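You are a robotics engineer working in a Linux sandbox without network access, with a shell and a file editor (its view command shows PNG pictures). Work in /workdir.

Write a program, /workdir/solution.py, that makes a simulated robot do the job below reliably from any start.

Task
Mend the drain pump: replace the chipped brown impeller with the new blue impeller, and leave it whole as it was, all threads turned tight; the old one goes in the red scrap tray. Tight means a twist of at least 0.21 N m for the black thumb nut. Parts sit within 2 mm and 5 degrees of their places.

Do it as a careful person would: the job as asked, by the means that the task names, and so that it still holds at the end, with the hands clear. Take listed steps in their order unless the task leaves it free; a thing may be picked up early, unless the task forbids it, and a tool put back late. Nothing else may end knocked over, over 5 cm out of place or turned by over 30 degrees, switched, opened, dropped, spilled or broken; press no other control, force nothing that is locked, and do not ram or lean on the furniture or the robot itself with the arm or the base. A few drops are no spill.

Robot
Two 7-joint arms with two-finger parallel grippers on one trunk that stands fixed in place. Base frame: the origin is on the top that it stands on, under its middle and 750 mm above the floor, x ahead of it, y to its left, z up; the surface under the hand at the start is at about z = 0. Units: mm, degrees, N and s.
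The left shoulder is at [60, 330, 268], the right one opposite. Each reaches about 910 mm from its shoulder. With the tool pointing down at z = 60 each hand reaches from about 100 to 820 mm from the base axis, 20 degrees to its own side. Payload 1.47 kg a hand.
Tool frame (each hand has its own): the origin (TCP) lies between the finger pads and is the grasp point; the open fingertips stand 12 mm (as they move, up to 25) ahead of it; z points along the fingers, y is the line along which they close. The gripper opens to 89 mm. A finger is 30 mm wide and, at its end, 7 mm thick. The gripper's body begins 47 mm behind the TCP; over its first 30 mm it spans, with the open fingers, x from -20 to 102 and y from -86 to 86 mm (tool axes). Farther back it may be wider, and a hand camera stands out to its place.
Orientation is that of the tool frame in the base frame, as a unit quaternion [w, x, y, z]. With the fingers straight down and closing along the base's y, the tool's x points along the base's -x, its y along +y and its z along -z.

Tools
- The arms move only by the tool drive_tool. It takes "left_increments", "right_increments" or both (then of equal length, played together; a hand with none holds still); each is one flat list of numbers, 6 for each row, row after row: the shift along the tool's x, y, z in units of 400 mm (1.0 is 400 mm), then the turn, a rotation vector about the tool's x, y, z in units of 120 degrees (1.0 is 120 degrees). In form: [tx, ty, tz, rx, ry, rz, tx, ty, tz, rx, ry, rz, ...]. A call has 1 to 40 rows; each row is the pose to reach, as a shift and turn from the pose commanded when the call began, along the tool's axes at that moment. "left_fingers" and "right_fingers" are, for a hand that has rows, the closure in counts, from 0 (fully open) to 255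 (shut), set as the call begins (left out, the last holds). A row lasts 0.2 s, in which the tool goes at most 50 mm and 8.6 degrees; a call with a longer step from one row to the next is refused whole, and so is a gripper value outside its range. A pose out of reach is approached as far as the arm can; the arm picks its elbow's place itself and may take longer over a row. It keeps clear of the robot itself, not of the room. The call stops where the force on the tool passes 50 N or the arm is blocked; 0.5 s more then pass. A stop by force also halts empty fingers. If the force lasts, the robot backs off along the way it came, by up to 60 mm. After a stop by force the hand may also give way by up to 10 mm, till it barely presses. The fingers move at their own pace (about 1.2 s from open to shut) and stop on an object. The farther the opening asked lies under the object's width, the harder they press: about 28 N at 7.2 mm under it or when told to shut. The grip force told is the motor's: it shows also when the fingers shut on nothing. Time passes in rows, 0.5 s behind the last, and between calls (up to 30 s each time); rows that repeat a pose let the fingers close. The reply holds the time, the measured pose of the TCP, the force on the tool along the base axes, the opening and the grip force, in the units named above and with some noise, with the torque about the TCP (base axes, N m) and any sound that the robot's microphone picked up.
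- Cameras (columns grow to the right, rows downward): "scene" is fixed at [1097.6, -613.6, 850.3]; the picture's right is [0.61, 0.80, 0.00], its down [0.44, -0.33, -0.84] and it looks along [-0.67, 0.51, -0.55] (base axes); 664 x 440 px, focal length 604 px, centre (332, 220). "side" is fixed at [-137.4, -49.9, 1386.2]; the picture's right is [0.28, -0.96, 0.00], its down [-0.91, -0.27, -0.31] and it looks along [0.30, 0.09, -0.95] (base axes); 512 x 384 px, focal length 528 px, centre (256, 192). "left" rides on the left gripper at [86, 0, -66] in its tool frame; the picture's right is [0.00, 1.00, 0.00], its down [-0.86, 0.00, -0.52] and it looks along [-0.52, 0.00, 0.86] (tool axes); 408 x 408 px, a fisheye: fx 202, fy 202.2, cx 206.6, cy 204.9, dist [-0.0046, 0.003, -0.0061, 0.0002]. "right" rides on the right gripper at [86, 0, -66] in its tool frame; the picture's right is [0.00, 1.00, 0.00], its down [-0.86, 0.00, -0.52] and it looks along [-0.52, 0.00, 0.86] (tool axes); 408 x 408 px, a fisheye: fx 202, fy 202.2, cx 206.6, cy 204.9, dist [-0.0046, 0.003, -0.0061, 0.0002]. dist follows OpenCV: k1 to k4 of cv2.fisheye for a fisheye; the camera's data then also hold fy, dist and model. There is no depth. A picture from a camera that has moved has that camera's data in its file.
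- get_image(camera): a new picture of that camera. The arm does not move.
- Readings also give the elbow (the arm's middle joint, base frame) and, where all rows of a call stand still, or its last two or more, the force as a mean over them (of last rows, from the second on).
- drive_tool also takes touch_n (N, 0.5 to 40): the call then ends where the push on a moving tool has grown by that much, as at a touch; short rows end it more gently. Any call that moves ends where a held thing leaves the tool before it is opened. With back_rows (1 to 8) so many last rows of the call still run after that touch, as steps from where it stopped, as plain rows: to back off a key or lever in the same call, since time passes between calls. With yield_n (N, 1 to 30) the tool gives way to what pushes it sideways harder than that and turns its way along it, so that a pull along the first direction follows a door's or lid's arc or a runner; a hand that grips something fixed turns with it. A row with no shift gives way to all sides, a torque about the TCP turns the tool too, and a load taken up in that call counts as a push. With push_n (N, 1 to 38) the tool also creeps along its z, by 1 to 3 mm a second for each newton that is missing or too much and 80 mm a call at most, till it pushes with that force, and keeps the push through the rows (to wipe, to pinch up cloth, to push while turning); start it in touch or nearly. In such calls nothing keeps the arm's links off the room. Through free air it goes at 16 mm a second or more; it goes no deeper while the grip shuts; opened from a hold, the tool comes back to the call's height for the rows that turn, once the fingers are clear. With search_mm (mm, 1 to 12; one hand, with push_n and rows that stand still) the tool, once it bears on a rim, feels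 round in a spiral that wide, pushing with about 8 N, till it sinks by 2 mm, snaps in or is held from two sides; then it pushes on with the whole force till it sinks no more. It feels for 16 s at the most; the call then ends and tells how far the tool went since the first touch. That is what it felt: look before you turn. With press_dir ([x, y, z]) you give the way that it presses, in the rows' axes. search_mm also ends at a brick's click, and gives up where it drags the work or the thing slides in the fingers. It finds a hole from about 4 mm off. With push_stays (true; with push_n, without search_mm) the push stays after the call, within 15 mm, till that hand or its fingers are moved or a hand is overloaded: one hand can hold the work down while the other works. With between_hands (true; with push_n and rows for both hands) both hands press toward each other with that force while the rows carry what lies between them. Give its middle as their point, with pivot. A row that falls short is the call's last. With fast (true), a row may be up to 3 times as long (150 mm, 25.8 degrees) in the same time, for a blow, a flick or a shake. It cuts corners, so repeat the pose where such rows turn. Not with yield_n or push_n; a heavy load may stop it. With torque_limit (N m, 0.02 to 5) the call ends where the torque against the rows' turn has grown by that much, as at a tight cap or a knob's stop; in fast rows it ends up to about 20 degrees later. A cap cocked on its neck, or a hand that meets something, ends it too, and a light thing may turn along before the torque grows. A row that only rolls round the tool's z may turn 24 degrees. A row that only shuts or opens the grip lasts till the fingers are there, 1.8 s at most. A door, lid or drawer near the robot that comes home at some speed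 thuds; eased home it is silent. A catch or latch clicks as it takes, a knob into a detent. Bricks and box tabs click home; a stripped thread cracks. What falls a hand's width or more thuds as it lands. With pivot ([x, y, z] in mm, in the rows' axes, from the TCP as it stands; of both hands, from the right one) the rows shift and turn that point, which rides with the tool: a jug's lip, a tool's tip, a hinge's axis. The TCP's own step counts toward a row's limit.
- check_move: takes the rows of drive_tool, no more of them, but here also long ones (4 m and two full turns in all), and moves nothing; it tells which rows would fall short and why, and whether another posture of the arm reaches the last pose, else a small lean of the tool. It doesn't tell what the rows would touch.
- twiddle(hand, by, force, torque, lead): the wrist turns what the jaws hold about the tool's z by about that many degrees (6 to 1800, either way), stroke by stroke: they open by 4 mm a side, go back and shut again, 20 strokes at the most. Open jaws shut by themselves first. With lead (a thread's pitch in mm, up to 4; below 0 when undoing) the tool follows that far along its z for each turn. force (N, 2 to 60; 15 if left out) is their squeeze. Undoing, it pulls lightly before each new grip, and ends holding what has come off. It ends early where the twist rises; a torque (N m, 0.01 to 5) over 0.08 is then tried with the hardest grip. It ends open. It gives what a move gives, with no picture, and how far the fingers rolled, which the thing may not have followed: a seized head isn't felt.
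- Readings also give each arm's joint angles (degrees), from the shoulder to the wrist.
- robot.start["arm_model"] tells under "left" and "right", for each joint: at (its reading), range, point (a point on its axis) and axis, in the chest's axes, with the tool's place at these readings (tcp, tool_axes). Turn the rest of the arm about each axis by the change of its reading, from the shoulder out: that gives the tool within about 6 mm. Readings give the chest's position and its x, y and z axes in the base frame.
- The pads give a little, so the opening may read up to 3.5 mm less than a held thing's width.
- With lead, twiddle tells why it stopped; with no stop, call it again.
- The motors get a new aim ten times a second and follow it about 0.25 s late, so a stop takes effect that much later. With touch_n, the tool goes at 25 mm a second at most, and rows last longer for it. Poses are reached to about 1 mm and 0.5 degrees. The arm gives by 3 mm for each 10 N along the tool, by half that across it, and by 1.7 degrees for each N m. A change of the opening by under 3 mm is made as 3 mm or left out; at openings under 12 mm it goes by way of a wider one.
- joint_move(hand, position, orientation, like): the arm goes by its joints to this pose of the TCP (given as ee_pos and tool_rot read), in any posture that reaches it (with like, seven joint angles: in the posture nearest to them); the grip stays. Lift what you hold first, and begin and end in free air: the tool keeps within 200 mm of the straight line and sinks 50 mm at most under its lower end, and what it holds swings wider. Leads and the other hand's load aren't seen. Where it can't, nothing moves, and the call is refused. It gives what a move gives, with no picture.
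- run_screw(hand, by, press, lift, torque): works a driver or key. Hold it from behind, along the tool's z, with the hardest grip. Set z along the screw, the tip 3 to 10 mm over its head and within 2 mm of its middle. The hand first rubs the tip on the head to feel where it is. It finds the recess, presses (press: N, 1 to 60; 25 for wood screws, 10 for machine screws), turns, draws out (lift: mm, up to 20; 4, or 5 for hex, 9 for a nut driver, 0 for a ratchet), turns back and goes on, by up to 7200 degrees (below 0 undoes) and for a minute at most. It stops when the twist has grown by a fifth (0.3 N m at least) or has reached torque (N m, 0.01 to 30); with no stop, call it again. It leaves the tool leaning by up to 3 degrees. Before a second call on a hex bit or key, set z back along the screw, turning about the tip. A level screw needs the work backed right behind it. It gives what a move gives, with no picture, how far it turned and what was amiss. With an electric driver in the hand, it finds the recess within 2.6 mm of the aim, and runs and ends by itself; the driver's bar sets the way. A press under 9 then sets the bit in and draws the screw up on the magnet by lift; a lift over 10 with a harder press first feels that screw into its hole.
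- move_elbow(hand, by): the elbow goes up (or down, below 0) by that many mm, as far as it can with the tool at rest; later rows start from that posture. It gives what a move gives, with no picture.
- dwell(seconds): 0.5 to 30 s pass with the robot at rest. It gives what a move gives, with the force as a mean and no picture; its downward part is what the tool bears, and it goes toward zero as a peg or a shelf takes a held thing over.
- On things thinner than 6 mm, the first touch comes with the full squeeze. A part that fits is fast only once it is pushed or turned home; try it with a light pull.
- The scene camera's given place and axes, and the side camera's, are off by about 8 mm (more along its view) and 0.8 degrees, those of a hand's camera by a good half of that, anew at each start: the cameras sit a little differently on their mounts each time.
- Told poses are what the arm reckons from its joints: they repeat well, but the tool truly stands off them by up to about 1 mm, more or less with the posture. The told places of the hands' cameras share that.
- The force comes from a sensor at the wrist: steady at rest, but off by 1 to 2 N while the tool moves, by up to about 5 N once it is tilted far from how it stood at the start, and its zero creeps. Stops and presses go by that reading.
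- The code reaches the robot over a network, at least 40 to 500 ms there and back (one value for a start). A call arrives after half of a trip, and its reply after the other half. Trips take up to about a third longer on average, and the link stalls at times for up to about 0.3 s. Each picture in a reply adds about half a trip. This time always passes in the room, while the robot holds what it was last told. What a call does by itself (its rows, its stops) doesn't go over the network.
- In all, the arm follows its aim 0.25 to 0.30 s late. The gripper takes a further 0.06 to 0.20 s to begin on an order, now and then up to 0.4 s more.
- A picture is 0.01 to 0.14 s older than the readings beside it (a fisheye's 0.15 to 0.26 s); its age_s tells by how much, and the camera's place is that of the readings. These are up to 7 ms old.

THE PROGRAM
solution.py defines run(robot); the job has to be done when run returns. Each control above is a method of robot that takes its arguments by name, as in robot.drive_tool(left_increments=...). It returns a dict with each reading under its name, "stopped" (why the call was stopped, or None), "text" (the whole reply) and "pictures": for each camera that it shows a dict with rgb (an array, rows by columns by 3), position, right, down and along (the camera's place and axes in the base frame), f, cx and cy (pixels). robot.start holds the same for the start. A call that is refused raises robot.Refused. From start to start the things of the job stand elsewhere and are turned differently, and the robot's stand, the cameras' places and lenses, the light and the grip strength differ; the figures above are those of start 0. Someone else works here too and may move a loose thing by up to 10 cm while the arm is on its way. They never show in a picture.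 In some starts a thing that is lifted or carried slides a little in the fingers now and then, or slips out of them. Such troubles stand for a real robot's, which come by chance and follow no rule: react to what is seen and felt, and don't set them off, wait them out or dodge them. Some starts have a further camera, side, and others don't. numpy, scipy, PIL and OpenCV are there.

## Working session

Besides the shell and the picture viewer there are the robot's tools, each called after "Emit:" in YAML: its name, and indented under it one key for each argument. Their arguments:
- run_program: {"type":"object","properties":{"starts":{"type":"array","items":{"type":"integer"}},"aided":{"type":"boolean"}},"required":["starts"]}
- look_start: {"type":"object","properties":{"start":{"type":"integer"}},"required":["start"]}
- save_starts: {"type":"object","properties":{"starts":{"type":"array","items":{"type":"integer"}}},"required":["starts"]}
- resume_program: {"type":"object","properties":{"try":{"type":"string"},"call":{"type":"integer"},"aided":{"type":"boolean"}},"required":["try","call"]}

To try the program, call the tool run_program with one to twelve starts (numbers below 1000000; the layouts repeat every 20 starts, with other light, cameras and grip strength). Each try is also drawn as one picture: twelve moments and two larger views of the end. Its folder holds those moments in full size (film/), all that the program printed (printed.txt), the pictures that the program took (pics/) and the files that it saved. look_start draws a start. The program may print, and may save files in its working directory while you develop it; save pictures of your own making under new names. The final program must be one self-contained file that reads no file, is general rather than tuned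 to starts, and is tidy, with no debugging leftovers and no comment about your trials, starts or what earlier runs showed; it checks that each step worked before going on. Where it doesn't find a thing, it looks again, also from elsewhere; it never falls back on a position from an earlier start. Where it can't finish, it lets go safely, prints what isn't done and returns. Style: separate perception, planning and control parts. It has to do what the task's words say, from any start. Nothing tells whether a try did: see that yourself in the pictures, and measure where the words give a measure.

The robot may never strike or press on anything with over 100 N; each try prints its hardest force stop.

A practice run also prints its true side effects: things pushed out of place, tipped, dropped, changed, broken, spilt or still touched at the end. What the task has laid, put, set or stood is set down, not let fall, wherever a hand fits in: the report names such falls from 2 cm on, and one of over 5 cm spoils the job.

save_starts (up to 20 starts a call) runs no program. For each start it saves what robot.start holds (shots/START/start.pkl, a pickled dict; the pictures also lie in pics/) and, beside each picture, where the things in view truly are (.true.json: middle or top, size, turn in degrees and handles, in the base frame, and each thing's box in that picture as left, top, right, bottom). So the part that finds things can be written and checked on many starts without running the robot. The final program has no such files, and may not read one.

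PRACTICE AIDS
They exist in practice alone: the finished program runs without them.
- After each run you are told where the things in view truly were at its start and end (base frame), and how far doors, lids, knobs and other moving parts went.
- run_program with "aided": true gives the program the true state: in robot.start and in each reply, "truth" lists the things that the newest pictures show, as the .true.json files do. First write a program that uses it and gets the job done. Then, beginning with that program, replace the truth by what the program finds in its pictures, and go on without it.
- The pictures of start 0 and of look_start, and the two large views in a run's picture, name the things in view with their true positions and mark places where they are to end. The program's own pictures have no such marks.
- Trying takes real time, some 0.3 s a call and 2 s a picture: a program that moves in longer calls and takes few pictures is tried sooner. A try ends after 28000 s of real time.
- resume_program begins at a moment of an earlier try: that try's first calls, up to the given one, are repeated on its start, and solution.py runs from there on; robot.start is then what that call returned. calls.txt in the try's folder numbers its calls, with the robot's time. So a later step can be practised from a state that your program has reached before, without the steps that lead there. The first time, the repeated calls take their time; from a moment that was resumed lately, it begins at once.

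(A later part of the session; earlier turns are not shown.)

Emit:
run_program:
  starts: [0,4,8,14,22,25]
  aided: true

```text
start 0: the program ran to its end; ended at 603 s after 125 calls; force stops 0; side effects: dp base is still touched; picture: runs/013_start0/film.png
truly, at the start (base frame, mm): pump motor middle [260.0, -135.0, 59.0], turned -94.0 degrees; new blue impeller middle [274.0, 43.0, 18.0], turned 172.0 degrees; pump cover middle [246.0, -132.0, 98.0], turned -94.0 degrees; black thumb nut middle [263.0, -78.0, 114.0], turned -94.0 degrees; black thumb nut middle [256.0, -187.0, 114.0], turned -94.0 degrees; scrap top [259.0, 316.0, 4.0], turned -79.0 degrees; drain pump leaflet middle [560.0, 100.0, 133.0], turned -90.0 degrees; bagged beige trousers middle [352.0, -523.0, 29.0], turned -103.0 degrees; open laundry bag middle [365.0, -527.0, 21.0]; folded sarong middle [353.0, -524.0, 9.0], turned -103.0 degrees; perfume spray bottle middle [629.0, -257.0, 29.0], turned 173.0 degrees; pump parts board middle [258.0, 82.0, 4.0], turned -78.0 degrees; paper slip middle [624.0, -420.0, 1.0], its own corners [[616.0, -378.0, 0.0], [588.0, -443.0, 0.0], [632.0, -462.0, 0.0], [660.0, -398.0, 0.0]], 100% lying open; perfume bottle trigger middle [662.0, -188.0, 29.0], turned to -0.0 degrees (shut 0.0, open 16.0); folded sweater middle [811.0, -532.0, 129.0], turned -97.0 degrees; red scrap tray middle [259.0, 316.0, 15.0], turned -79.0 degrees
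truly, at the end (base frame, mm): pump motor middle [260.0, -135.0, 59.0], turned -94.0 degrees; new blue impeller middle [274.0, 43.0, 18.0], turned 172.0 degrees; pump cover middle [412.0, -178.0, 26.0], turned -87.0 degrees; black thumb nut middle [215.0, 74.0, 17.0], turned -127.0 degrees; black thumb nut middle [379.0, -90.0, 9.0], turned -90.0 degrees; chipped brown impeller middle [260.0, -135.0, 82.0], turned -94.0 degrees; scrap top [259.0, 316.0, 4.0], turned -79.0 degrees; pump parts board middle [258.0, 82.0, 4.0], turned -78.0 degrees; drain pump leaflet middle [560.0, 100.0, 133.0], turned -90.0 degrees; bagged beige trousers middle [352.0, -523.0, 29.0], turned -103.0 degrees; folded sarong middle [353.0, -524.0, 9.0], turned -103.0 degrees; open laundry bag middle [365.0, -527.0, 21.0]; perfume spray bottle middle [629.0, -257.0, 29.0], turned 173.0 degrees; red scrap tray middle [259.0, 316.0, 15.0], turned -79.0 degrees; perfume bottle trigger middle [662.0, -188.0, 29.0], turned to -0.0 degrees (shut 0.0, open 16.0); paper slip middle [624.0, -420.0, 1.0], its own corners [[616.0, -378.0, 0.0], [588.0, -443.0, 0.0], [632.0, -462.0, 0.0], [660.0, -398.0, 0.0]], 100% lying open
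truly, parts that move: perfume bottle trigger turns from 0 (shut) to 16 (open) degrees: -0 at the start, -0 to -0 on the way, -0 at the end
nc(a, 'round', decimals=decimals, out=out)
    return _wrapit(obj, method, *args, **kwds)
    result = getattr(arr, method)(*args, **kwds)
numpy._core._exceptions._UFuncOutputCastingError: Cannot cast ufunc 'multiply' output from dtype('float64') to dtype('bool') with casting rule 'same_kind'

start 4: the program ran to its end; ended at 658 s after 184 calls; force stops 0; side effects: dp cover is still touched; picture: runs/013_start4/film.png
truly, at the start (base frame, mm): pump motor middle [225.0, -263.0, 59.0], turned -98.0 degrees; new blue impeller middle [189.0, -5.0, 18.0], turned 91.0 degrees; pump cover middle [212.0, -258.0, 98.0], turned -98.0 degrees; black thumb nut middle [232.0, -206.0, 114.0], turned -98.0 degrees; black thumb nut middle [218.0, -315.0, 114.0], turned -98.0 degrees; chipped brown impeller middle [225.0, -263.0, 82.0], turned -98.0 degrees; scrap top [261.0, 214.0, 4.0], turned -85.0 degrees; drain pump leaflet middle [552.0, 69.0, 133.0], turned -94.0 degrees; bagged beige trousers middle [352.0, -573.0, 29.0], turned -103.0 degrees; open laundry bag middle [365.0, -577.0, 21.0]; folded sarong middle [353.0, -574.0, 9.0], turned -103.0 degrees; pump parts board middle [279.0, 26.0, 4.0], turned -98.0 degrees; perfume bottle trigger middle [662.0, -238.0, 29.0], turned to -0.0 degrees (shut 0.0, open 16.0); paper slip middle [624.0, -470.0, 1.0], its own corners [[616.0, -429.0, 0.0], [588.0, -493.0, 0.0], [632.0, -512.0, 0.0], [660.0, -448.0, 0.0]], 100% lying open; red scrap tray middle [261.0, 214.0, 15.0], turned -85.0 degrees
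truly, at the end (base frame, mm): pump motor middle [225.0, -263.0, 59.0], turned -98.0 degrees; new blue impeller middle [189.0, -5.0, 18.0], turned 91.0 degrees; pump cover middle [377.0, -208.0, 43.0], turned -63.0 degrees; black thumb nut middle [240.0, -114.0, 9.0], turned -108.0 degrees; black thumb nut middle [361.0, -179.0, 9.0], turned -100.0 degrees; chipped brown impeller middle [225.0, -263.0, 82.0], turned -98.0 degrees; scrap top [261.0, 214.0, 4.0], turned -85.0 degrees; pump parts board middle [279.0, 26.0, 4.0], turned -98.0 degrees; perfume spray bottle middle [629.0, -307.0, 29.0], turned 173.0 degrees; perfume bottle trigger middle [662.0, -238.0, 29.0], turned to -0.0 degrees (shut 0.0, open 16.0); drain pump leaflet middle [552.0, 69.0, 133.0], turned -94.0 degrees; paper slip middle [624.0, -470.0, 1.0], its own corners [[616.0, -429.0, 0.0], [588.0, -493.0, 0.0], [632.0, -512.0, 0.0], [660.0, -448.0, 0.0]], 100% lying open; bagged beige trousers middle [352.0, -573.0, 29.0], turned -103.0 degrees; open laundry bag middle [365.0, -577.0, 21.0]; folded sarong middle [353.0, -574.0, 9.0], turned -103.0 degrees; red scrap tray middle [261.0, 214.0, 15.0], turned -85.0 degrees
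truly, parts that move: perfume bottle trigger turns from 0 (shut) to 16 (open) degrees: -0 at the start, -0 to -0 on the way, -0 at the end
Trying to take off the cover: the cover didn't come to rest at the height of the ground.
Trying to take off the cover: the cover didn't come to rest at the height of the ground.
Trying to take off the cover: the cover didn't come to rest at the height of the ground.
Trying to take off the cover: the cover didn't come to rest at the height of the ground.
Trying to take off the cover: the cover didn't come to rest at the height of the ground.
Trying to take off the cover: the cover didn't come to rest at the height of the ground.
Trying to take off the cover: the cover didn't come to rest at the height of the ground.
Trying to take off the cover: the cover didn't come to rest at the height of the ground.
Trying to take the hands clear: the cover didn't come to rest at the height of the ground.
Trying to take the hands clear: the cover didn't come to rest at the height of the ground.
Trying to take the hands clear: the cover didn't come to rest at the height of the ground.
Trying to take the hands clear: the cover didn't come to rest at the height of the ground.
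Trying to take the hands clear: the cover didn't come to rest at the height of the ground.
Trying to take the hands clear: the cover didn't come to rest at the height of the ground.
Trying to take the hands clear: the cover didn't come to rest at the height of the ground.
Trying to take the hands clear: the cover didn't come to rest at the height of the ground.
Not done: take off the cover; put the brown impeller in the scrap tray; fit the blue impeller; put the cover back; screw on the first thumb nut; screw on the second thumb nut; check that the first thumb nut is still tight

start 8: the program ran to its end; ended at 708 s after 147 calls; force stops 0; side effects: dp base is still touched; picture: runs/013_start8/film.png
truly, at the start (base frame, mm): pump motor middle [162.0, -151.0, 59.0], turned -141.0 degrees; new blue impeller middle [213.0, 33.0, 18.0], turned 53.0 degrees; pump cover middle [155.0, -139.0, 98.0], turned -141.0 degrees; black thumb nut middle [207.0, -115.0, 114.0], turned -141.0 degrees; black thumb nut middle [121.0, -184.0, 114.0], turned -141.0 degrees; chipped brown impeller middle [162.0, -151.0, 82.0], turned -141.0 degrees; scrap top [217.0, 294.0, 4.0], turned -87.0 degrees; drain pump leaflet middle [504.0, 97.0, 133.0], turned -88.0 degrees; bagged beige trousers middle [302.0, -523.0, 29.0], turned -103.0 degrees; open laundry bag middle [315.0, -527.0, 21.0]; folded sarong middle [303.0, -524.0, 9.0], turned -103.0 degrees; perfume bottle trigger middle [612.0, -188.0, 29.0], turned to -0.0 degrees (shut 0.0, open 16.0); pump parts board middle [235.0, 107.0, 4.0], turned -87.0 degrees; paper slip middle [574.0, -420.0, 1.0], its own corners [[566.0, -379.0, 0.0], [538.0, -443.0, 0.0], [582.0, -462.0, 0.0], [610.0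, -398.0, 0.0]], 100% lying open; perfume spray bottle middle [579.0, -257.0, 29.0], turned 173.0 degrees; folded t-shirt middle [813.0, 172.0, 93.0], turned -87.0 degrees
truly, at the end (base frame, mm): pump motor middle [162.0, -151.0, 59.0], turned -141.0 degrees; new blue impeller middle [213.0, 33.0, 18.0], turned 53.0 degrees; pump cover middle [277.0, -243.0, 26.0], turned -143.0 degrees; black thumb nut middle [221.0, 104.0, 17.0], turned -143.0 degrees; black thumb nut middle [266.0, -46.0, 9.0], turned -44.0 degrees; chipped brown impeller middle [162.0, -151.0, 82.0], turned -141.0 degrees; scrap top [217.0, 294.0, 4.0], turned -87.0 degrees; pump parts board middle [235.0, 107.0, 4.0], turned -87.0 degrees; drain pump leaflet middle [504.0, 97.0, 133.0], turned -88.0 degrees; red scrap tray middle [217.0, 294.0, 15.0], turned -87.0 degrees; perfume spray bottle middle [579.0, -257.0, 29.0], turned 173.0 degrees; perfume bottle trigger middle [612.0, -188.0, 29.0], turned to -0.0 degrees (shut 0.0, open 16.0); bagged beige trousers middle [302.0, -523.0, 29.0], turned -103.0 degrees; folded sarong middle [303.0, -524.0, 9.0], turned -103.0 degrees; open laundry bag middle [315.0, -527.0, 21.0]
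truly, parts that move: perfume bottle trigger turns from 0 (shut) to 16 (open) degrees: -0 at the start, -0 to -0 on the way, -0 at the end
nc(a, 'round', decimals=decimals, out=out)
    return _wrapit(obj, method, *args, **kwds)
    result = getattr(arr, method)(*args, **kwds)
numpy._core._exceptions._UFuncOutputCastingError: Cannot cast ufunc 'multiply' output from dtype('float64') to dtype('bool') with casting rule 'same_kind'

start 14: the program ran to its end; ended at 61 s after 34 calls; force stops 0; side effects: none; picture: runs/013_start14/film.png
truly, at the start (base frame, mm): pump motor middle [355.0, -180.0, 59.0], turned -80.0 degrees; new blue impeller middle [227.0, 37.0, 18.0], turned -62.0 degrees; pump cover middle [341.0, -179.0, 98.0], turned -80.0 degrees; black thumb nut middle [345.0, -123.0, 114.0], turned -80.0 degrees; black thumb nut middle [364.0, -231.0, 114.0], turned -80.0 degrees; scrap top [266.0, 230.0, 4.0], turned -71.0 degrees; drain pump leaflet middle [562.0, 71.0, 133.0], turned -91.0 degrees; pump parts board middle [299.0, 32.0, 4.0], turned -93.0 degrees; red scrap tray middle [266.0, 230.0, 15.0], turned -71.0 degrees; perfume spray bottle middle [629.0, -307.0, 29.0], turned 173.0 degrees; bagged beige trousers middle [352.0, -573.0, 29.0], turned -103.0 degrees; open laundry bag middle [365.0, -577.0, 21.0]; folded sarong middle [353.0, -574.0, 9.0], turned -103.0 degrees
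truly, at the end (base frame, mm): pump motor middle [355.0, -180.0, 59.0], turned -80.0 degrees; new blue impeller middle [227.0, 37.0, 18.0], turned -62.0 degrees; pump cover middle [341.0, -179.0, 98.0], turned -80.0 degrees; black thumb nut middle [345.0, -123.0, 114.0], turned -80.0 degrees; black thumb nut middle [364.0, -231.0, 114.0], turned -80.0 degrees; scrap top [266.0, 230.0, 4.0], turned -71.0 degrees; drain pump leaflet middle [562.0, 71.0, 133.0], turned -91.0 degrees; red scrap tray middle [266.0, 230.0, 15.0], turned -71.0 degrees; pump parts board middle [299.0, 32.0, 4.0], turned -93.0 degrees; bagged beige trousers middle [352.0, -573.0, 29.0], turned -103.0 degrees; open laundry bag middle [365.0, -577.0, 21.0]; folded sarong middle [353.0, -574.0, 9.0], turned -103.0 degrees
Trying to make room for the left arm: the right hand didn't get where it should (it fell short).
Trying to make room for the left arm: the right hand didn't get where it should (it fell short).
Trying to make room for the left arm: the right hand didn't get where it should (it fell short).
Trying to make room for the left arm: the right hand didn't get where it should (it fell short).
Trying to make room for the left arm: the right hand didn't get where it should (it fell short).
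Trying to make room for the left arm: the right hand didn't get where it should (it fell short).
Trying to make room for the left arm: the right hand didn't get where it should (it fell short).
Trying to make room for the left arm: the right hand didn't get where it should (it fell short).
Not done: make room for the left arm; find the pump, the board and the tray; find the blue impeller; take off the first thumb nut; take off the second thumb nut; take off the cover; put the brown impeller in the scrap tray; fit the blue impeller; put the cover back; screw on the first thumb nut; screw on the second thumb nut; check that the first thumb nut is still tight

start 22: the program ran to its end; ended at 60 s after 34 calls; force stops 0; side effects: none; picture: runs/013_start22/film.png
truly, at the start (base frame, mm): pump motor middle [288.0, -138.0, 59.0], turned -45.0 degrees; new blue impeller middle [334.0, 47.0, 18.0], turned -136.0 degrees; pump cover middle [276.0, -146.0, 98.0], turned -45.0 degrees; black thumb nut middle [247.0, -97.0, 114.0], turned -45.0 degrees; black thumb nut middle [325.0, -175.0, 114.0], turned -45.0 degrees; chipped brown impeller middle [288.0, -138.0, 82.0], turned -45.0 degrees; scrap top [256.0, 318.0, 4.0], turned -88.0 degrees; drain pump leaflet middle [546.0, 103.0, 133.0], turned -87.0 degrees; perfume spray bottle middle [629.0, -257.0, 29.0], turned 173.0 degrees; bagged beige trousers middle [352.0, -523.0, 29.0], turned -103.0 degrees; open laundry bag middle [365.0, -527.0, 21.0]; folded sarong middle [353.0, -524.0, 9.0], turned -103.0 degrees; pump parts board middle [302.0, 93.0, 4.0], turned -100.0 degrees; perfume bottle trigger middle [662.0, -188.0, 29.0], turned to -0.0 degrees (shut 0.0, open 16.0); paper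 slip middle [624.0, -420.0, 1.0], its own corners [[616.0, -379.0, 0.0], [588.0, -443.0, 0.0], [632.0, -462.0, 0.0], [660.0, -398.0, 0.0]], 100% lying open
truly, at the end (base frame, mm): pump motor middle [288.0, -138.0, 59.0], turned -45.0 degrees; new blue impeller middle [334.0, 47.0, 18.0], turned -136.0 degrees; pump cover middle [276.0, -146.0, 98.0], turned -45.0 degrees; black thumb nut middle [247.0, -97.0, 114.0], turned -45.0 degrees; black thumb nut middle [325.0, -175.0, 114.0], turned -45.0 degrees; scrap top [256.0, 318.0, 4.0], turned -88.0 degrees; drain pump leaflet middle [546.0, 103.0, 133.0], turned -87.0 degrees; pump parts board middle [302.0, 93.0, 4.0], turned -100.0 degrees; red scrap tray middle [256.0, 318.0, 15.0], turned -88.0 degrees; bagged beige trousers middle [352.0, -523.0, 29.0], turned -103.0 degrees; open laundry bag middle [365.0, -527.0, 21.0]; folded sarong middle [353.0, -524.0, 9.0], turned -103.0 degrees
truly, parts that move: perfume bottle trigger turns from 0 (shut) to 16 (open) degrees: -0 at the start, -0 to -0 on the way, -0 at the end
Trying to make room for the left arm: the right hand didn't get where it should (it fell short).
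Trying to make room for the left arm: the right hand didn't get where it should (it fell short).
Trying to make room for the left arm: the right hand didn't get where it should (it fell short).
Trying to make room for the left arm: the right hand didn't get where it should (it fell short).
Trying to make room for the left arm: the right hand didn't get where it should (it fell short).
Trying to make room for the left arm: the right hand didn't get where it should (it fell short).
Trying to make room for the left arm: the right hand didn't get where it should (it fell short).
Trying to make room for the left arm: the right hand didn't get where it should (it fell short).
Not done: make room for the left arm; find the pump, the board and the tray; find the blue impeller; take off the first thumb nut; take off the second thumb nut; take off the cover; put the brown impeller in the scrap tray; fit the blue impeller; put the cover back; screw on the first thumb nut; screw on the second thumb nut; check that the first thumb nut is still tight

start 25: the program ran to its end; ended at 66 s after 39 calls; force stops 0; side effects: none; picture: runs/013_start25/film.png
truly, at the start (base frame, mm): pump motor middle [246.0, -156.0, 59.0], turned -26.0 degrees; new blue impeller middle [292.0, 130.0, 18.0], turned -112.0 degrees; pump cover middle [238.0, -167.0, 98.0], turned -26.0 degrees; black thumb nut middle [194.0, -131.0, 114.0], turned -26.0 degrees; black thumb nut middle [293.0, -179.0, 114.0], turned -26.0 degrees; chipped brown impeller middle [246.0, -156.0, 82.0], turned -26.0 degrees; scrap top [317.0, 304.0, 4.0], turned -107.0 degrees; pump parts board middle [348.0, 104.0, 4.0], turned -85.0 degrees; drain pump leaflet middle [597.0, 123.0,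 133.0], turned -94.0 degrees; red scrap tray middle [317.0, 304.0, 15.0], turned -107.0 degrees; bagged beige trousers middle [402.0, -523.0, 29.0], turned -103.0 degrees; open laundry bag middle [415.0, -527.0, 21.0]; folded sarong middle [403.0, -524.0, 9.0], turned -103.0 degrees
truly, at the end (base frame, mm): pump motor middle [246.0, -156.0, 59.0], turned -26.0 degrees; new blue impeller middle [292.0, 130.0, 18.0], turned -112.0 degrees; pump cover middle [238.0, -167.0, 98.0], turned -26.0 degrees; black thumb nut middle [194.0, -131.0, 114.0], turned -26.0 degrees; black thumb nut middle [293.0, -179.0, 114.0], turned -26.0 degrees; scrap top [317.0, 304.0, 4.0], turned -107.0 degrees; pump parts board middle [348.0, 104.0, 4.0], turned -85.0 degrees; drain pump leaflet middle [597.0, 123.0, 133.0], turned -94.0 degrees; red scrap tray middle [317.0, 304.0, 15.0], turned -107.0 degrees; bagged beige trousers middle [402.0, -523.0, 29.0], turned -103.0 degrees; open laundry bag middle [415.0, -527.0, 21.0]; folded sarong middle [403.0, -524.0, 9.0], turned -103.0 degrees
Trying to make room for the left arm: the right hand didn't get where it should (it fell short).
Trying to make room for the left arm: the right hand didn't get where it should (it fell short).
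Trying to make room for the left arm: the right hand didn't get where it should (it fell short).
Trying to make room for the left arm: the right hand didn't get where it should (it fell short).
Trying to make room for the left arm: the right hand didn't get where it should (it fell short).
Trying to make room for the left arm: the right hand didn't get where it should (it fell short).
Trying to make room for the left arm: the right hand didn't get where it should (it fell short).
Trying to make room for the left arm: the right hand didn't get where it should (it fell short).
Trying to take the hands clear: joint_move was refused: it found no way there; nothing moved.
Not done: make room for the left arm; find the pump, the board and the tray; find the blue impeller; take off the first thumb nut; take off the second thumb nut; take off the cover; put the brown impeller in the scrap tray; fit the blue impeller; put the cover back; screw on the first thumb nut; screw on the second thumb nut; check that the first thumb nut is still tight
```

```bash
cd /workdir/runs; cut -c1-210 013_start0/log.txt | grep -v "every row is in reach" | head -175 | sed 's/stopped: stopped in row/st/; s/(left hand): the force on the tool changed/TOUCH/' | cut -c1-190
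```

```text
== make room for the left arm #0 w0
#1 t2 w1 drive R5  -> [447.8 -383.6 420.2] y0.0 t180.0 F [0.0, 0.1, -0.1] Tz 0.01 op 88.8 J7 159  
#2 t5 w3 drive R10 right_fingers=216 -> [330.0 -659.5 419.9] y60.1 t179.7 F [0.0, 0.2, -0.1] Tz 0.01 op 13.7 J7 68  
#3 t8 w4 drive L8  -> [330.2 140.0 339.6] y0.0 t179.9 F [0.1, 0.0, -0.1] Tz 0.0 op 88.8 J7 -144  
#4 t12 w8 joint R0 position=[326.0, -755.0, 347.0] like=[115, -20, -172, 70, 0, 105, 0] -> [326.3 -754.6 347.3] y122.8 t165.0 F [-0.3, 0.1, 0.0] Tz 0.01 op 13.7 J7 3  
== find the pump, the board and the tray #4 w8
#5 t16 w10 drive L12  -> [300.0 -110.0 310.1] y-0.0 t179.8 F [0.2, 0.1, 0.0] Tz 0.0 op 88.8 J7 -117  
#6 pic0 motor 260,-135,59 -94 0; blue 274,43,18 172 0; cover 246,-132,98 -94 0; nut 263,-78,114 -94 0; nut 256,-187,114 -94 0; brown 260,-135,82 -94 0
#7 t20 w13 drive L12  -> [300.2 130.0 310.4] y0.0 t179.8 F [-0.1, -0.2, -0.1] Tz 0.0 op 88.8 J7 -141  
#8 pic1 motor 260,-135,59 -94 0; blue 274,43,18 172 0; cover 246,-132,98 -94 0; nut 263,-78,114 -94 0; nut 256,-187,114 -94 0
  * find_pump [263.8 -135.0 0.0] y-93.3 t0.0ag 0.47 0.67 3.1s
  * find_rectangle wood[261.3 80.2 0.0] y102.0 t0.0ag 0.60 0.85 0.1s
  * find_rectangle red[262.4 309.8 0.0] y101.4 t0.0ag 0.46 0.62 0.1s
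#10 t29 w24 drive L19  -> [307.2 -112.3 168.8] y93.5 t179.9 F [-0.1, -0.1, -0.2] Tz 0.0 op 88.8 J7 -21  
#11 pic2 motor 260,-135,59 -94 0; blue 274,43,18 172 0; cover 246,-132,98 -94 0; nut 263,-78,114 -94 0; nut 256,-187,114 -94 0
#13 t35 w28 drive L16  -> [158.8 -142.9 167.7] y158.9 t179.9 F [0.0, 0.1, -0.2] Tz 0.0 op 88.8 J7 60  
#14 pic3 motor 260,-135,59 -94 0; blue 274,43,18 172 0; cover 246,-132,98 -94 0; nut 263,-78,114 -94 0; nut 256,-187,114 -94 0; brown 260,-135,82 -94 0
#16 t40 w31 drive L13  -> [233.6 -89.0 168.2] y-146.4 t179.9 F [0.0, 0.0, -0.1] Tz 0.0 op 88.8 J7 101  
#17 pic4 motor 260,-135,59 -94 0; blue 274,43,18 172 0; cover 246,-132,98 -94 0; nut 263,-78,114 -94 0; nut 256,-187,114 -94 0
#19 t44 w35 drive L12  -> [303.0 -194.1 168.2] y-101.6 t179.7 F [0.1, 0.0, -0.2] Tz 0.01 op 88.8 J7 147  
#20 pic5 motor 260,-135,59 -94 0; blue 274,43,18 172 0; cover 246,-132,98 -94 0; nut 263,-78,114 -94 0; nut 256,-187,114 -94 0; brown 260,-135,82 -94 0
  * follow_pump [262.9 -137.0 0.0] y-93.4 t0.0ag 0.67 0.1s
  * follow_pump [264.1 -136.6 0.0] y-93.5 t0.0ag 0.74 0.1s
  * calibrate [259.5 -135.5 0.0] y-93.7 t0.0ag 0.66 0.73 0.74 0.73 0.70 0.75 mount [-0.78, -2.96, -3.68, -0.14, 0.32, 0.31] 0.8s
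  * find_rectangle wood[257.8 82.1 0.0] y101.8 t0.0ag 0.77 0.90 0.84 0.79 0.58 0.47 0.2s
  * find_rectangle red[258.8 314.6 0.0] y99.6 t0.0ag 0.57 0.53 0.00 0.53 0.00 0.00 0.1s
== find the blue impeller #20 w37
#22 t51 w41 drive L13  -> [212.6 56.1 229.6] y-149.7 t179.7 F [0.0, 0.0, -0.4] Tz 0.0 op 88.8 J7 85  
#23 pic6 motor 260,-135,59 -94 0; blue 274,43,18 172 0; cover 246,-132,98 -94 0; nut 263,-78,114 -94 0; nut 256,-187,114 -94 0
#24 t54 w44 drive L8  -> [315.2 115.9 229.4] y-149.9 t179.9 F [0.0, 0.4, -0.2] Tz 0.0 op 88.8 J7 70  
#25 pic7 motor 260,-135,59 -94 0; blue 274,43,18 172 0; cover 246,-132,98 -94 0; nut 263,-78,114 -94 0; nut 256,-187,114 -94 0
  * sight_part blue impeller[[275, 43, 10]] 0.0s
#27 t59 w47 drive L12  -> [206.6 42.6 87.9] y179.9 t179.8 F [0.2, 0.0, -0.3] Tz 0.0 op 88.8 J7 60  
#28 pic8 motor 260,-135,59 -94 0; blue 274,43,18 172 0; cover 246,-132,98 -94 0; nut 263,-78,114 -94 0; nut 256,-187,114 -94 0
#29 t62 w50 drive L7  -> [268.6 43.2 88.0] y-180.0 t179.7 F [0.1, 0.2, -0.2] Tz 0.0 op 88.8 J7 54  
#30 pic9 motor 260,-135,59 -94 0; blue 274,43,18 172 0; cover 246,-132,98 -94 0; nut 263,-78,114 -94 0; nut 256,-187,114 -94 0
  * sight_part blue impeller[[277, 43, 10]] 0.0s
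  * find_part blue impeller[274.3 42.9 8.0] y82.1 t0.0ag 0.83 0.74 0.7s
== take off the first thumb nut #30 w51
#32 t69 w55 drive L14 left_fingers=132 -> [256.2 -186.8 172.5] y-123.8 t179.7 F [0.0, 0.1, -0.3] Tz 0.0 op 42.8 J7 127  
#33 pic10 motor 260,-135,59 -94 0; blue 274,43,18 172 0; cover 246,-132,98 -94 0; nut 263,-78,114 -94 0; nut 256,-187,114 -94 0; brown 260,-135,82 -94 0
  * follow_pump [259.4 -135.4 0.0] y-93.7 t0.0ag 0.68 0.1s
  * find_on_pegs thumb nut -0.0ag 0.76 0.0s
#34 t71 w57 drive L2  -> [256.1 -188.3 172.6] y-123.5 t179.9 F [0.1, -0.1, -0.3] Tz 0.0 op 42.8 J7 127  
#35 t72 w58 drive L2  -> [256.0 -186.8 172.5] y-123.5 t179.9 F [0.2, 0.1, -0.4] Tz 0.0 op 42.8 J7 127  
#36 t74 w59 drive L2  -> [256.0 -186.8 172.5] y-123.5 t179.9 F [0.1, 0.1, -0.3] Tz 0.0 op 42.8 J7 127  
#37 t76 w60 drive L8 touch_n=6 -> [256.4 -187.4 133.5] y-123.5 t179.9 F [0.4, -0.2, -0.3] Tz 0.0 op 42.8 J7 128  
#38 t154 w187 twidd L0 by=-1800 force=30 lead=-1.0 torque=0.8 -> [256.4 -187.7 135.9] y-93.8 t180.0 F [-0.1, -0.1, -0.6] Tz 0.0 op 40.8 J7 156  fingers rolled: -930.0 | strokes: 6
#39 t155 w189 drive L3  -> [256.4 -187.5 161.1] y-93.8 t180.0 F [0.6, 0.2, -0.5] Tz 0.0 op 40.8 J7 156  
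#41 t158 w191 drive L9 left_fingers=132 -> [256.4 -187.4 172.2] y-123.7 t179.8 F [0.3, 0.0, -0.3] Tz 0.0 op 43.9 J7 127  
#42 pic11 motor 260,-135,59 -94 0; blue 274,43,18 172 0; cover 246,-132,98 -94 0; nut 263,-78,114 -94 0; nut 256,-187,117 109 0; brown 260,-135,82 -94 0
  * follow_pump [259.5 -135.4 0.0] y-93.7 t0.0ag 0.68 0.1s
  * find_on_pegs thumb nut 2.3ag 0.71 0.0s
#43 t162 w194 drive L8 touch_n=6 -> [256.3 -187.5 135.5] y-123.5 t180.0 F [0.3, 0.0, -0.4] Tz 0.01 op 43.9 J7 128  
#44 t237 w297 twidd L0 by=-1800 force=30 lead=-1.0 torque=0.8 -> [256.3 -187.0 138.5] y-93.3 t179.3 F [0.3, 0.1, -0.7] Tz 0.01 op 41.2 J7 157  fingers rolled: -930.0 | strokes: 6
#45 t239 w298 drive L3  -> [256.5 -187.0 163.6] y-93.3 t179.2 F [0.4, 0.1, -0.4] Tz 0.0 op 41.2 J7 157  
#47 t242 w301 drive L9 left_fingers=132 -> [256.3 -187.5 173.9] y-123.4 t179.9 F [0.5, 0.3, -0.7] Tz 0.01 op 41.2 J7 128  
#48 pic12 motor 260,-135,59 -94 0; blue 274,43,18 172 0; cover 246,-132,98 -94 0; nut 263,-78,114 -94 0; nut 256,-187,120 -37 0; brown 260,-135,82 -94 0
  * follow_pump [259.5 -135.4 0.0] y-93.6 t0.0ag 0.67 0.1s
  * find_on_pegs thumb nut 5.0ag 0.68 0.0s
#49 t246 w304 drive L8 touch_n=6 -> [256.0 -187.7 138.5] y-123.4 t179.9 F [0.5, -0.1, -0.4] Tz 0.01 op 41.2 J7 128  
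#50 t278 w343 twidd L0 by=-1800 force=30 lead=-1.0 torque=0.8 -> [256.6 -186.6 145.1] y-93.9 t179.5 F [0.2, 0.1, -0.7] Tz 0.0 op 28.1 J7 156  fingers rolled: -390.0 | strokes: 3 | stopped: i
#51 t280 w346 drive L5 touch_n=8 -> [256.9 -186.6 164.9] y-93.9 t179.5 F [0.3, -0.2, -0.4] Tz 0.0 op 28.1 J7 156  
#53 t285 w351 drive L20  -> [379.3 -89.9 48.2] y-176.6 t180.0 F [0.4, -0.2, -0.4] Tz 0.0 op 28.1 J7 61  
#54 t287 w353 drive L2  -> [379.1 -89.8 48.2] y-176.6 t180.0 F [0.4, -0.2, -0.3] Tz 0.0 op 28.1 J7 61  
#55 t290 w356 drive L17 touch_n=3.5 -> [379.5 -90.6 27.8] y-176.6 t179.9 F [-0.1, 0.2, 0.3] Tz 0.0 op 28.1 J7 62  stopped in row 13 TOUCH by as much as was asked; the comman
#56 t292 w358 drive L1 left_fingers=132 -> [379.4 -90.5 27.7] y-176.6 t179.9 F [-0.1, 0.2, -0.3] Tz 0.0 op 42.8 J7 62  
#57 t294 w359 drive L3  -> [379.1 -89.9 62.7] y-176.6 t180.0 F [0.3, 0.2, -0.3] Tz 0.01 op 42.8 J7 61  
#59 t298 w362 drive L17  -> [379.5 -160.0 81.3] y-90.3 t179.8 F [0.4, 0.1, -0.2] Tz 0.0 op 42.8 J7 145  
#60 pic13 motor 260,-135,59 -94 0; blue 274,43,18 172 0; cover 246,-132,98 -94 0; nut 263,-78,114 -94 0; nut 379,-90,9 -90 0
#61 t302 w364 drive L7  -> [379.2 -101.1 80.7] y-89.8 t179.7 F [0.4, 0.1, -0.1] Tz -0.01 op 42.8 J7 141  
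#62 pic14 motor 260,-135,59 -94 0; blue 274,43,18 172 0; cover 246,-132,98 -94 0; nut 263,-78,114 -94 0; nut 379,-90,9 -90 0
  * sight_part thumb nut[[379, -92, 10]] 0.1s
  * find_part thumb nut[378.9 -90.5 0.0] y8.5 t0.0ag 0.57 0.61 0.2s
== take off the second thumb nut #62 w365
#64 t307 w369 drive L16 left_fingers=132 -> [263.0 -77.1 172.1] y-168.7 t179.8 F [0.2, 0.0, -0.6] Tz 0.0 op 42.8 J7 74  
#65 pic15 motor 260,-135,59 -94 0; blue 274,43,18 172 0; cover 246,-132,98 -94 0; nut 263,-78,114 -94 0; nut 379,-90,9 -90 0
  * follow_pump [259.6 -135.5 0.0] y-93.7 t0.0ag 0.76 0.1s
  * find_on_pegs thumb nut 0.1ag 0.80 0.0s
#66 t310 w371 drive L2  -> [263.8 -77.7 171.9] y-168.8 t179.7 F [0.3, 0.3, -0.6] Tz 0.0 op 42.8 J7 74  
#67 t311 w372 drive L2  -> [263.0 -77.3 172.1] y-168.6 t179.6 F [0.4, 0.3, -0.5] Tz 0.0 op 42.8 J7 74  
#68 t312 w372 drive L2  -> [263.9 -78.2 172.0] y-168.7 t179.5 F [0.6, 0.1, -0.5] Tz 0.0 op 42.8 J7 75  
#69 t315 w374 drive L8 touch_n=6 -> [263.4 -77.8 134.4] y-168.6 t179.5 F [0.5, 0.1, -0.3] Tz 0.0 op 42.8 J7 75  
#70 t379 w475 twidd L0 by=-1800 force=30 lead=-1.0 torque=0.8 -> [263.6 -77.7 136.1] y-89.0 t179.5 F [0.7, 0.3, -0.4] Tz -0.01 op 40.0 J7 155  fingers rolled: -800.0 | strokes: 5
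#71 t381 w477 drive L3  -> [263.5 -77.2 161.4] y-89.0 t179.5 F [0.8, 0.1, -0.4] Tz -0.01 op 40.0 J7 154  
#73 t386 w479 drive L16 left_fingers=132 -> [263.1 -77.6 171.7] y-168.4 t179.8 F [0.8, -0.1, -0.5] Tz -0.01 op 42.8 J7 75  
#74 pic16 motor 260,-135,59 -94 0; blue 274,43,18 172 0; cover 246,-132,98 -94 0; nut 263,-78,117 -21 0; nut 379,-90,9 -90 0
  * follow_pump [259.7 -135.3 0.0] y-93.7 t0.0ag 0.75 0.1s
  * find_on_pegs thumb nut 2.1ag 0.79 0.0s
#75 t389 w482 drive L8 touch_n=6 -> [263.7 -77.6 136.3] y-168.4 t179.8 F [0.5, 0.1, -0.3] Tz 0.0 op 42.8 J7 76  
#76 t453 w560 twidd L0 by=-1800 force=30 lead=-1.0 torque=0.8 -> [263.5 -77.1 138.5] y-88.8 t179.5 F [0.5, 0.4, -0.6] Tz 0.0 op 40.8 J7 155  fingers rolled: -800.0 | strokes: 5
#77 t454 w561 drive L3  -> [263.6 -76.8 163.6] y-88.8 t179.5 F [0.5, 0.3, -0.9] Tz -0.01 op 40.8 J7 154  
#79 t459 w564 drive L16 left_fingers=132 -> [263.2 -77.0 174.3] y-168.6 t179.9 F [0.3, 0.2, -0.8] Tz -0.01 op 43.6 J7 75  
#80 pic17 motor 260,-135,59 -94 0; blue 274,43,18 172 0; cover 246,-132,98 -94 0; nut 263,-78,119 61 0; nut 379,-90,9 -90 0
  * follow_pump [259.4 -135.5 0.0] y-93.7 t0.0ag 0.76 0.1s
  * find_on_pegs thumb nut 4.4ag 0.74 0.0s
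#81 t462 w566 drive L2  -> [263.5 -78.8 174.2] y-168.6 t179.9 F [0.6, 0.2, -0.9] Tz -0.01 op 43.6 J7 75  
#82 t463 w567 drive L2  -> [263.2 -77.2 174.1] y-168.6 t179.9 F [0.5, 0.1, -0.9] Tz 0.0 op 43.6 J7 75  
#83 t464 w568 drive L2  -> [262.6 -77.6 174.2] y-168.7 t179.7 F [0.6, 0.2, -0.5] Tz -0.01 op 43.6 J7 74  
#84 t467 w570 drive L8 touch_n=6 -> [262.7 -77.4 138.6] y-168.7 t179.7 F [0.5, 0.1, -0.8] Tz 0.0 op 43.6 J7 76  
#85 t514 w633 twidd L0 by=-1800 force=30 lead=-1.0 torque=0.8 -> [263.4 -78.3 144.9] y-88.9 t179.1 F [0.4, 0.3, -0.8] Tz -0.01 op 27.6 J7 155  fingers rolled: -620.0 | strokes: 4 | stopped: 
#86 t516 w636 drive L6 touch_n=8 -> [263.7 -78.5 165.4] y-88.9 t179.1 F [0.2, 0.4, -1.0] Tz -0.01 op 27.6 J7 155  
#88 t522 w643 drive L20  -> [213.4 74.4 56.7] y-176.4 t180.0 F [0.1, 0.1, -1.3] Tz 0.0 op 27.6 J7 57  
#89 t523 w645 drive L2  -> [213.4 74.3 56.7] y-176.3 t180.0 F [0.3, 0.1, -1.0] Tz 0.0 op 27.6 J7 57  
#90 t526 w650 drive L17 touch_n=3.5 -> [213.6 73.9 35.9] y-176.8 t180.0 F [0.2, 0.1, -0.8] Tz 0.0 op 27.6 J7 58  stopped in row 13 TOUCH by as much as was asked; the command
#91 t528 w651 drive L1 left_fingers=132 -> [214.3 74.7 35.9] y-176.8 t180.0 F [0.3, 0.1, -0.6] Tz -0.01 op 42.4 J7 58  
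#92 t530 w653 drive L3  -> [213.3 74.6 70.5] y-176.8 t180.0 F [0.3, 0.5, -0.9] Tz -0.01 op 42.4 J7 56  
#94 t533 w655 drive L7  -> [145.9 73.9 88.8] y179.9 t179.9 F [0.5, 0.1, -0.7] Tz -0.01 op 42.4 J7 60  
#95 pic18 motor 260,-135,59 -94 0; blue 274,43,18 172 0; cover 246,-132,98 -94 0; nut 215,74,17 -127 0; nut 379,-90,9 -90 0
#96 t536 w658 drive L7  -> [204.4 74.6 89.0] y179.9 t179.9 F [0.0, 0.1, -0.6] Tz -0.01 op 42.4 J7 53  
#97 pic19 motor 260,-135,59 -94 0; blue 274,43,18 172 0; cover 246,-132,98 -94 0; nut 215,74,17 -127 0; nut 379,-90,9 -90 0
  * sight_part thumb nut[[215, 74, 22]] 0.1s
  * find_part thumb nut[215.1 74.5 8.0] y7.4 t0.0ag 0.70 0.78 0.3s
== take off the cover #97 w659
#99 t541 w663 drive L12 left_fingers=127 -> [260.1 -135.5 172.3] y176.4 t179.8 F [0.0, 0.2, -0.6] Tz 0.0 op 45.6 J7 67  
#100 pic20 motor 260,-135,59 -94 0; blue 274,43,18 172 0; cover 246,-132,98 -94 0; nut 215,74,17 -127 0; nut 379,-90,9 -90 0
  * follow_pump [259.3 -135.2 0.0] y-93.8 t0.0ag 0.74 0.1s
  * find_on_pegs cover -0.2ag 0.72 0.1s
#101 t543 w665 drive L2  -> [259.2 -134.6 172.3] y176.4 t179.8 F [-0.1, 0.2, -0.6] Tz -0.01 op 45.6 J7 67  
#102 t545 w666 drive L2  -> [259.4 -136.1 172.2] y176.0 t179.6 F [0.1, 0.1, -0.8] Tz -0.01 op 45.6 J7 66  
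#103 t546 w667 drive L2  -> [259.5 -134.7 172.7] y176.4 t179.8 F [0.4, 0.2, -0.6] Tz -0.01 op 45.6 J7 67  
#104 t549 w669 drive L8 touch_n=6 -> [259.4 -135.1 134.3] y176.4 t179.8 F [0.4, 0.3, -0.7] Tz -0.01 op 45.6 J7 68  
#105 t551 w671 drive L1 left_fingers=255 -> [259.5 -135.1 134.4] y176.4 t179.8 F [0.4, 0.5, -0.5] Tz -0.02 op 28.8 J7 68  
#106 t554 w677 drive L14 touch_n=10 -> [259.1 -134.4 188.3] y176.4 t179.8 F [0.5, 0.3, -1.5] Tz -0.02 op 28.8 J7 66  
#108 t560 w684 drive L20  -> [425.0 -179.3 83.2] y-176.8 t179.8 F [0.2, 0.2, -1.3] Tz -0.01 op 28.8 J7 64  
#109 t564 w688 drive L17 touch_n=3.5 -> [425.0 -180.2 62.3] y-176.8 t179.7 F [0.0, 0.6, 0.0] Tz 0.0 op 28.8 J7 64  stopped in row 13 TOUCH by as much as was asked; the comma
#110 t566 w690 drive L1 left_fingers=127 -> [425.0 -180.2 62.2] y-176.8 t179.7 F [0.2, 0.4, -0.6] Tz -0.01 op 44.9 J7 64  
#111 t567 w691 drive L3  -> [424.4 -179.7 97.2] y-176.8 t179.6 F [0.2, 0.3, -0.9] Tz -0.01 op 45.1 J7 64  
#113 t570 w693 drive L7  -> [357.2 -180.1 106.9] y-180.0 t179.6 F [0.1, 0.3, -0.8] Tz -0.01 op 45.1 J7 66  
#114 pic21 motor 260,-135,59 -94 0; blue 274,43,18 172 0; cover 412,-178,26 -87 0; nut 215,74,17 -127 0; nut 379,-90,9 -90 0; brown 260,-135,82 -94 0
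#115 t573 w696 drive L7  -> [424.3 -179.8 107.4] y-180.0 t179.8 F [0.3, 0.2, -0.7] Tz 0.0 op 44.9 J7 61  
#116 pic22 motor 260,-135,59 -94 0; blue 274,43,18 172 0; cover 412,-178,26 -87 0; nut 215,74,17 -127 0; nut 379,-90,9 -90 0; brown 260,-135,82 -94 0
  * sight_part cover[[446, -180, 30]] 0.1s
  * find_part cover[425.2 -180.1 0.0] y-86.8 t0.0ag 0.72 0.69 1.8s
== put the brown impeller in the scrap tray #116 w699
#118 t581 w704 drive L17 left_fingers=79 -> [259.3 -135.5 152.3] y-93.8 t179.7 F [0.4, 0.1, -0.9] Tz -0.02 op 61.2 J7 154  
#119 pic23 motor 260,-135,59 -94 0; blue 274,43,18 172 0; cover 412,-178,26 -87 0; nut 215,74,17 -127 0; nut 379,-90,9 -90 0; brown 260,-135,82 -94 0
  * follow_pump [259.4 -135.2 0.0] y-93.6 t0.0ag 0.82 0.1s
  * find_on_pegs brown impeller 0.1ag 0.67 0.1s
#120 t586 w709 drive L16  -> [330.1 140.5 340.0] y-145.0 t179.9 F [0.3, 0.1, -0.7] Tz -0.01 op 60.8 J7 74  
#121 t590 w711 joint R0 position=[295.71, -227.56, 289.78] like=[80, -45, -70, 130, 0, 92, 62] -> [295.8 -227.1 289.9] y134.3 t135.1 F [-0.8, 0.2, 0.6] Tz -0.04 op 13.7 J7 69  
#123 t594 w714 drive L16  -> [329.6 139.5 340.1] y-62.0 t179.9 F [0.3, 0.3, -0.8] Tz -0.01 op 60.8 J7 151  
#124 t597 w716 drive R7  -> [261.0 -193.2 160.4] y134.4 t134.8 F [-1.0, 0.1, 0.6] Tz -0.07 op 13.7 J7 60  
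#125 t602 w720 drive R24 touch_n=3.5 -> [261.0 -192.7 100.4] y134.4 t134.8 F [-1.0, -0.5, 1.4] Tz -0.09 op 13.7 J7 51  stopped in row 23 (right hand): the force on the tool changed by as muc
Traceback (most recent call last):
  File "solution.py", line 1931, in run
    job = Job(Spy(robot)); _job.append(job); main(job)
                                             ~~~~^^^^^
  File "solution.py", line 1928, in main
    def main(job): job.run()
                   ~~~~~~~^^
  File "solution.py", line 1629, in run
    while steps and self.persevere(*steps[0]):
                    ~~~~~~~~~~~~~~^^^^^^^^^^^
  File "solution.py", line 1925, in _pers
    return _persevere(self, name, *a)
  File "solution.py", line 1639, in persevere
    action(*arguments)
    ~~~~~~^^^^^^^^^^^^
  File "solution.py", line 1695, in scrap
    self.take(part)
    ~~~~~~~~~^^^^^^
  File "solution.py", line 1715, in take
    self.pull_off(part)
    ~~~~~~~~~~~~~^^^^^^
  File "solution.py", line 1742, in pull_off
    holder.bear_down(tool)
    ~~~~~~~~~~~~~~~~^^^^^^
  File "solution.py", line 1446, in bear_down
    self.push(HOLD_FORCE, press_dir=(-Z @ self.aim[:3, :3]).tolist(), push_stays=True)
    ~~~~~~~~~^^^^^^^^^^^^^^^^^^^^^^^^^^^^^^^^^^^^^^^^^^^^^^^^^^^^^^^^^^^^^^^^^^^^^^^^^
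  File "solution.py", line 1289, in push
    self.drive([self.aim] * 10, push_n=force, **options)
    ~~~~~~~~~~^^^^^^^^^^^^^^^^^^^^^^^^^^^^^^^^^^^^^^^^^^
  File "solution.py", line 1256, in drive
```

```bash
cd /workdir/runs; for s in 14 22 25; do head -5 013_start$s/log.txt | cut -c1-260; done; grep -A22 "== take off the cover" 013_start4/log.txt | grep -v "every row" | cut -c1-230
```

```text
== make room for the left arm #0 w0
#1 t2 w1 drive R5  -> [356.6 -294.8 420.1] y-0.1 t179.7 F [0.1, -0.1, -0.1] Tz 0.01 op 88.7 J7 -142  
#2 t4 w2 drive R11 right_fingers=216 -> [340.2 -528.2 419.6] y38.2 t179.8 F [0.4, -0.3, 0.4] Tz 0.02 op 13.6 J7 -175  
!! #2 Trying to make room for the left arm: the right hand didn't get where it should (it fell short).
#3 t5 w3 drive L5  -> [384.6 73.8 341.8] y0.0 t180.0 F [-0.2, 0.2, 0.2] Tz 0.0 op 88.7 J7 -140  
== make room for the left arm #0 w0
#1 t2 w1 drive R5  -> [380.2 -262.2 420.0] y0.0 t180.0 F [0.2, -0.4, -0.7] Tz 0.0 op 88.8 J7 -142  
#2 t4 w2 drive R12 right_fingers=216 -> [347.6 -522.4 420.1] y39.3 t179.9 F [0.0, -0.1, 0.0] Tz 0.0 op 14.0 J7 -175  
!! #2 Trying to make room for the left arm: the right hand didn't get where it should (it fell short).
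#3 t6 w3 drive L5  -> [455.3 82.2 381.6] y-0.1 t180.0 F [0.2, -0.2, -0.1] Tz 0.0 op 88.8 J7 -148  
== make room for the left arm #0 w0
#1 t1 w0 drive R3  -> [346.1 -307.1 419.4] y0.0 t179.9 F [-0.1, 0.1, 0.1] Tz 0.0 op 88.8 J7 -142  
#2 t3 w2 drive R11 right_fingers=216 -> [336.2 -530.2 419.8] y37.9 t179.6 F [-0.5, -0.1, 0.4] Tz 0.0 op 13.6 J7 -175  
!! #2 Trying to make room for the left arm: the right hand didn't get where it should (it fell short).
#3 t5 w3 drive L5  -> [382.6 84.0 308.3] y0.0 t180.0 F [0.0, 0.0, -0.1] Tz -0.01 op 88.8 J7 -140  
== take off the cover #99 w692
#101 t513 w694 drive L10 left_fingers=127 -> [226.6 -263.0 172.2] y172.8 t179.6 F [0.2, -0.5, -0.1] Tz -0.01 op 45.6 J7 72  
#102 pic20 motor 225,-263,59 -98 0; blue 189,-5,18 91 0; cover 212,-258,98 -98 0; nut 240,-114,9 -108 0; nut 361,-179,9 -100 0; brown 225,-263,82 -98 0
  * follow_pump [225.4 -263.1 0.0] y-97.7 t0.0ag 0.71 0.1s
  * find_on_pegs cover -0.3ag 0.73 0.1s
#103 t514 w696 drive L2  -> [225.4 -262.9 172.3] y172.1 t179.6 F [0.1, -0.2, -0.4] Tz 0.0 op 45.6 J7 72  
#104 t516 w698 drive L8 touch_n=6 -> [225.0 -263.1 133.3] y172.1 t179.6 F [0.2, -0.3, 0.1] Tz 0.0 op 45.6 J7 72  
#105 t518 w700 drive L1 left_fingers=255 -> [224.9 -263.2 133.7] y172.0 t179.6 F [0.1, -0.2, 0.0] Tz -0.01 op 28.8 J7 72  
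#106 t521 w704 drive L14 touch_n=10 -> [225.2 -262.5 188.1] y172.0 t179.6 F [0.1, -0.3, -1.0] Tz -0.01 op 28.8 J7 72  
#108 t526 w710 drive L20  -> [390.2 -203.4 82.1] y-154.8 t179.5 F [0.2, -0.3, -0.9] Tz 0.0 op 28.8 J7 86  
#109 t528 w712 drive L17 touch_n=3.5 -> [390.6 -203.6 78.4] y-154.8 t179.5 F [0.4, -0.2, -0.4] Tz -0.01 op 28.8 J7 86  stopped in row 4 (left hand): the force on the tool changed by as much as was asked; the commanded pose now lie
!! #109 Trying to take off the cover: the cover didn't come to rest at the height of the ground.
#110 t530 w714 drive L5  -> [390.6 -203.6 78.4] y-154.8 t179.5 F [0.2, -0.4, -0.4] Tz -0.01 op 28.8 J7 86  
#111 t532 w717 drive L10 touch_n=12 -> [389.5 -203.7 128.4] y-154.9 t179.5 F [0.4, -0.4, -1.0] Tz -0.01 op 28.8 J7 86  
#113 t535 w720 drive L8  -> [389.3 -204.1 82.2] y-154.1 t179.5 F [0.4, -0.4, -0.9] Tz 0.0 op 28.8 J7 87  
#114 t536 w722 drive L17 touch_n=3.5 -> [389.4 -203.8 78.5] y-154.1 t179.5 F [0.0, 0.0, 0.3] Tz -0.01 op 28.8 J7 87  stopped in row 5 (left hand): the force on the tool changed by as much as was asked; the commanded pose now lies 
!! #114 Trying to take off the cover: the cover didn't come to rest at the height of the ground.
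#115 t538 w724 drive L5  -> [389.4 -204.0 78.5] y-154.1 t179.5 F [0.5, -0.5, -0.1] Tz -0.01 op 28.8 J7 87  
#116 t541 w727 drive L10 touch_n=12 -> [389.7 -203.7 128.5] y-154.1 t179.5 F [0.2, -0.2, -0.8] Tz 0.0 op 28.8 J7 87  
```

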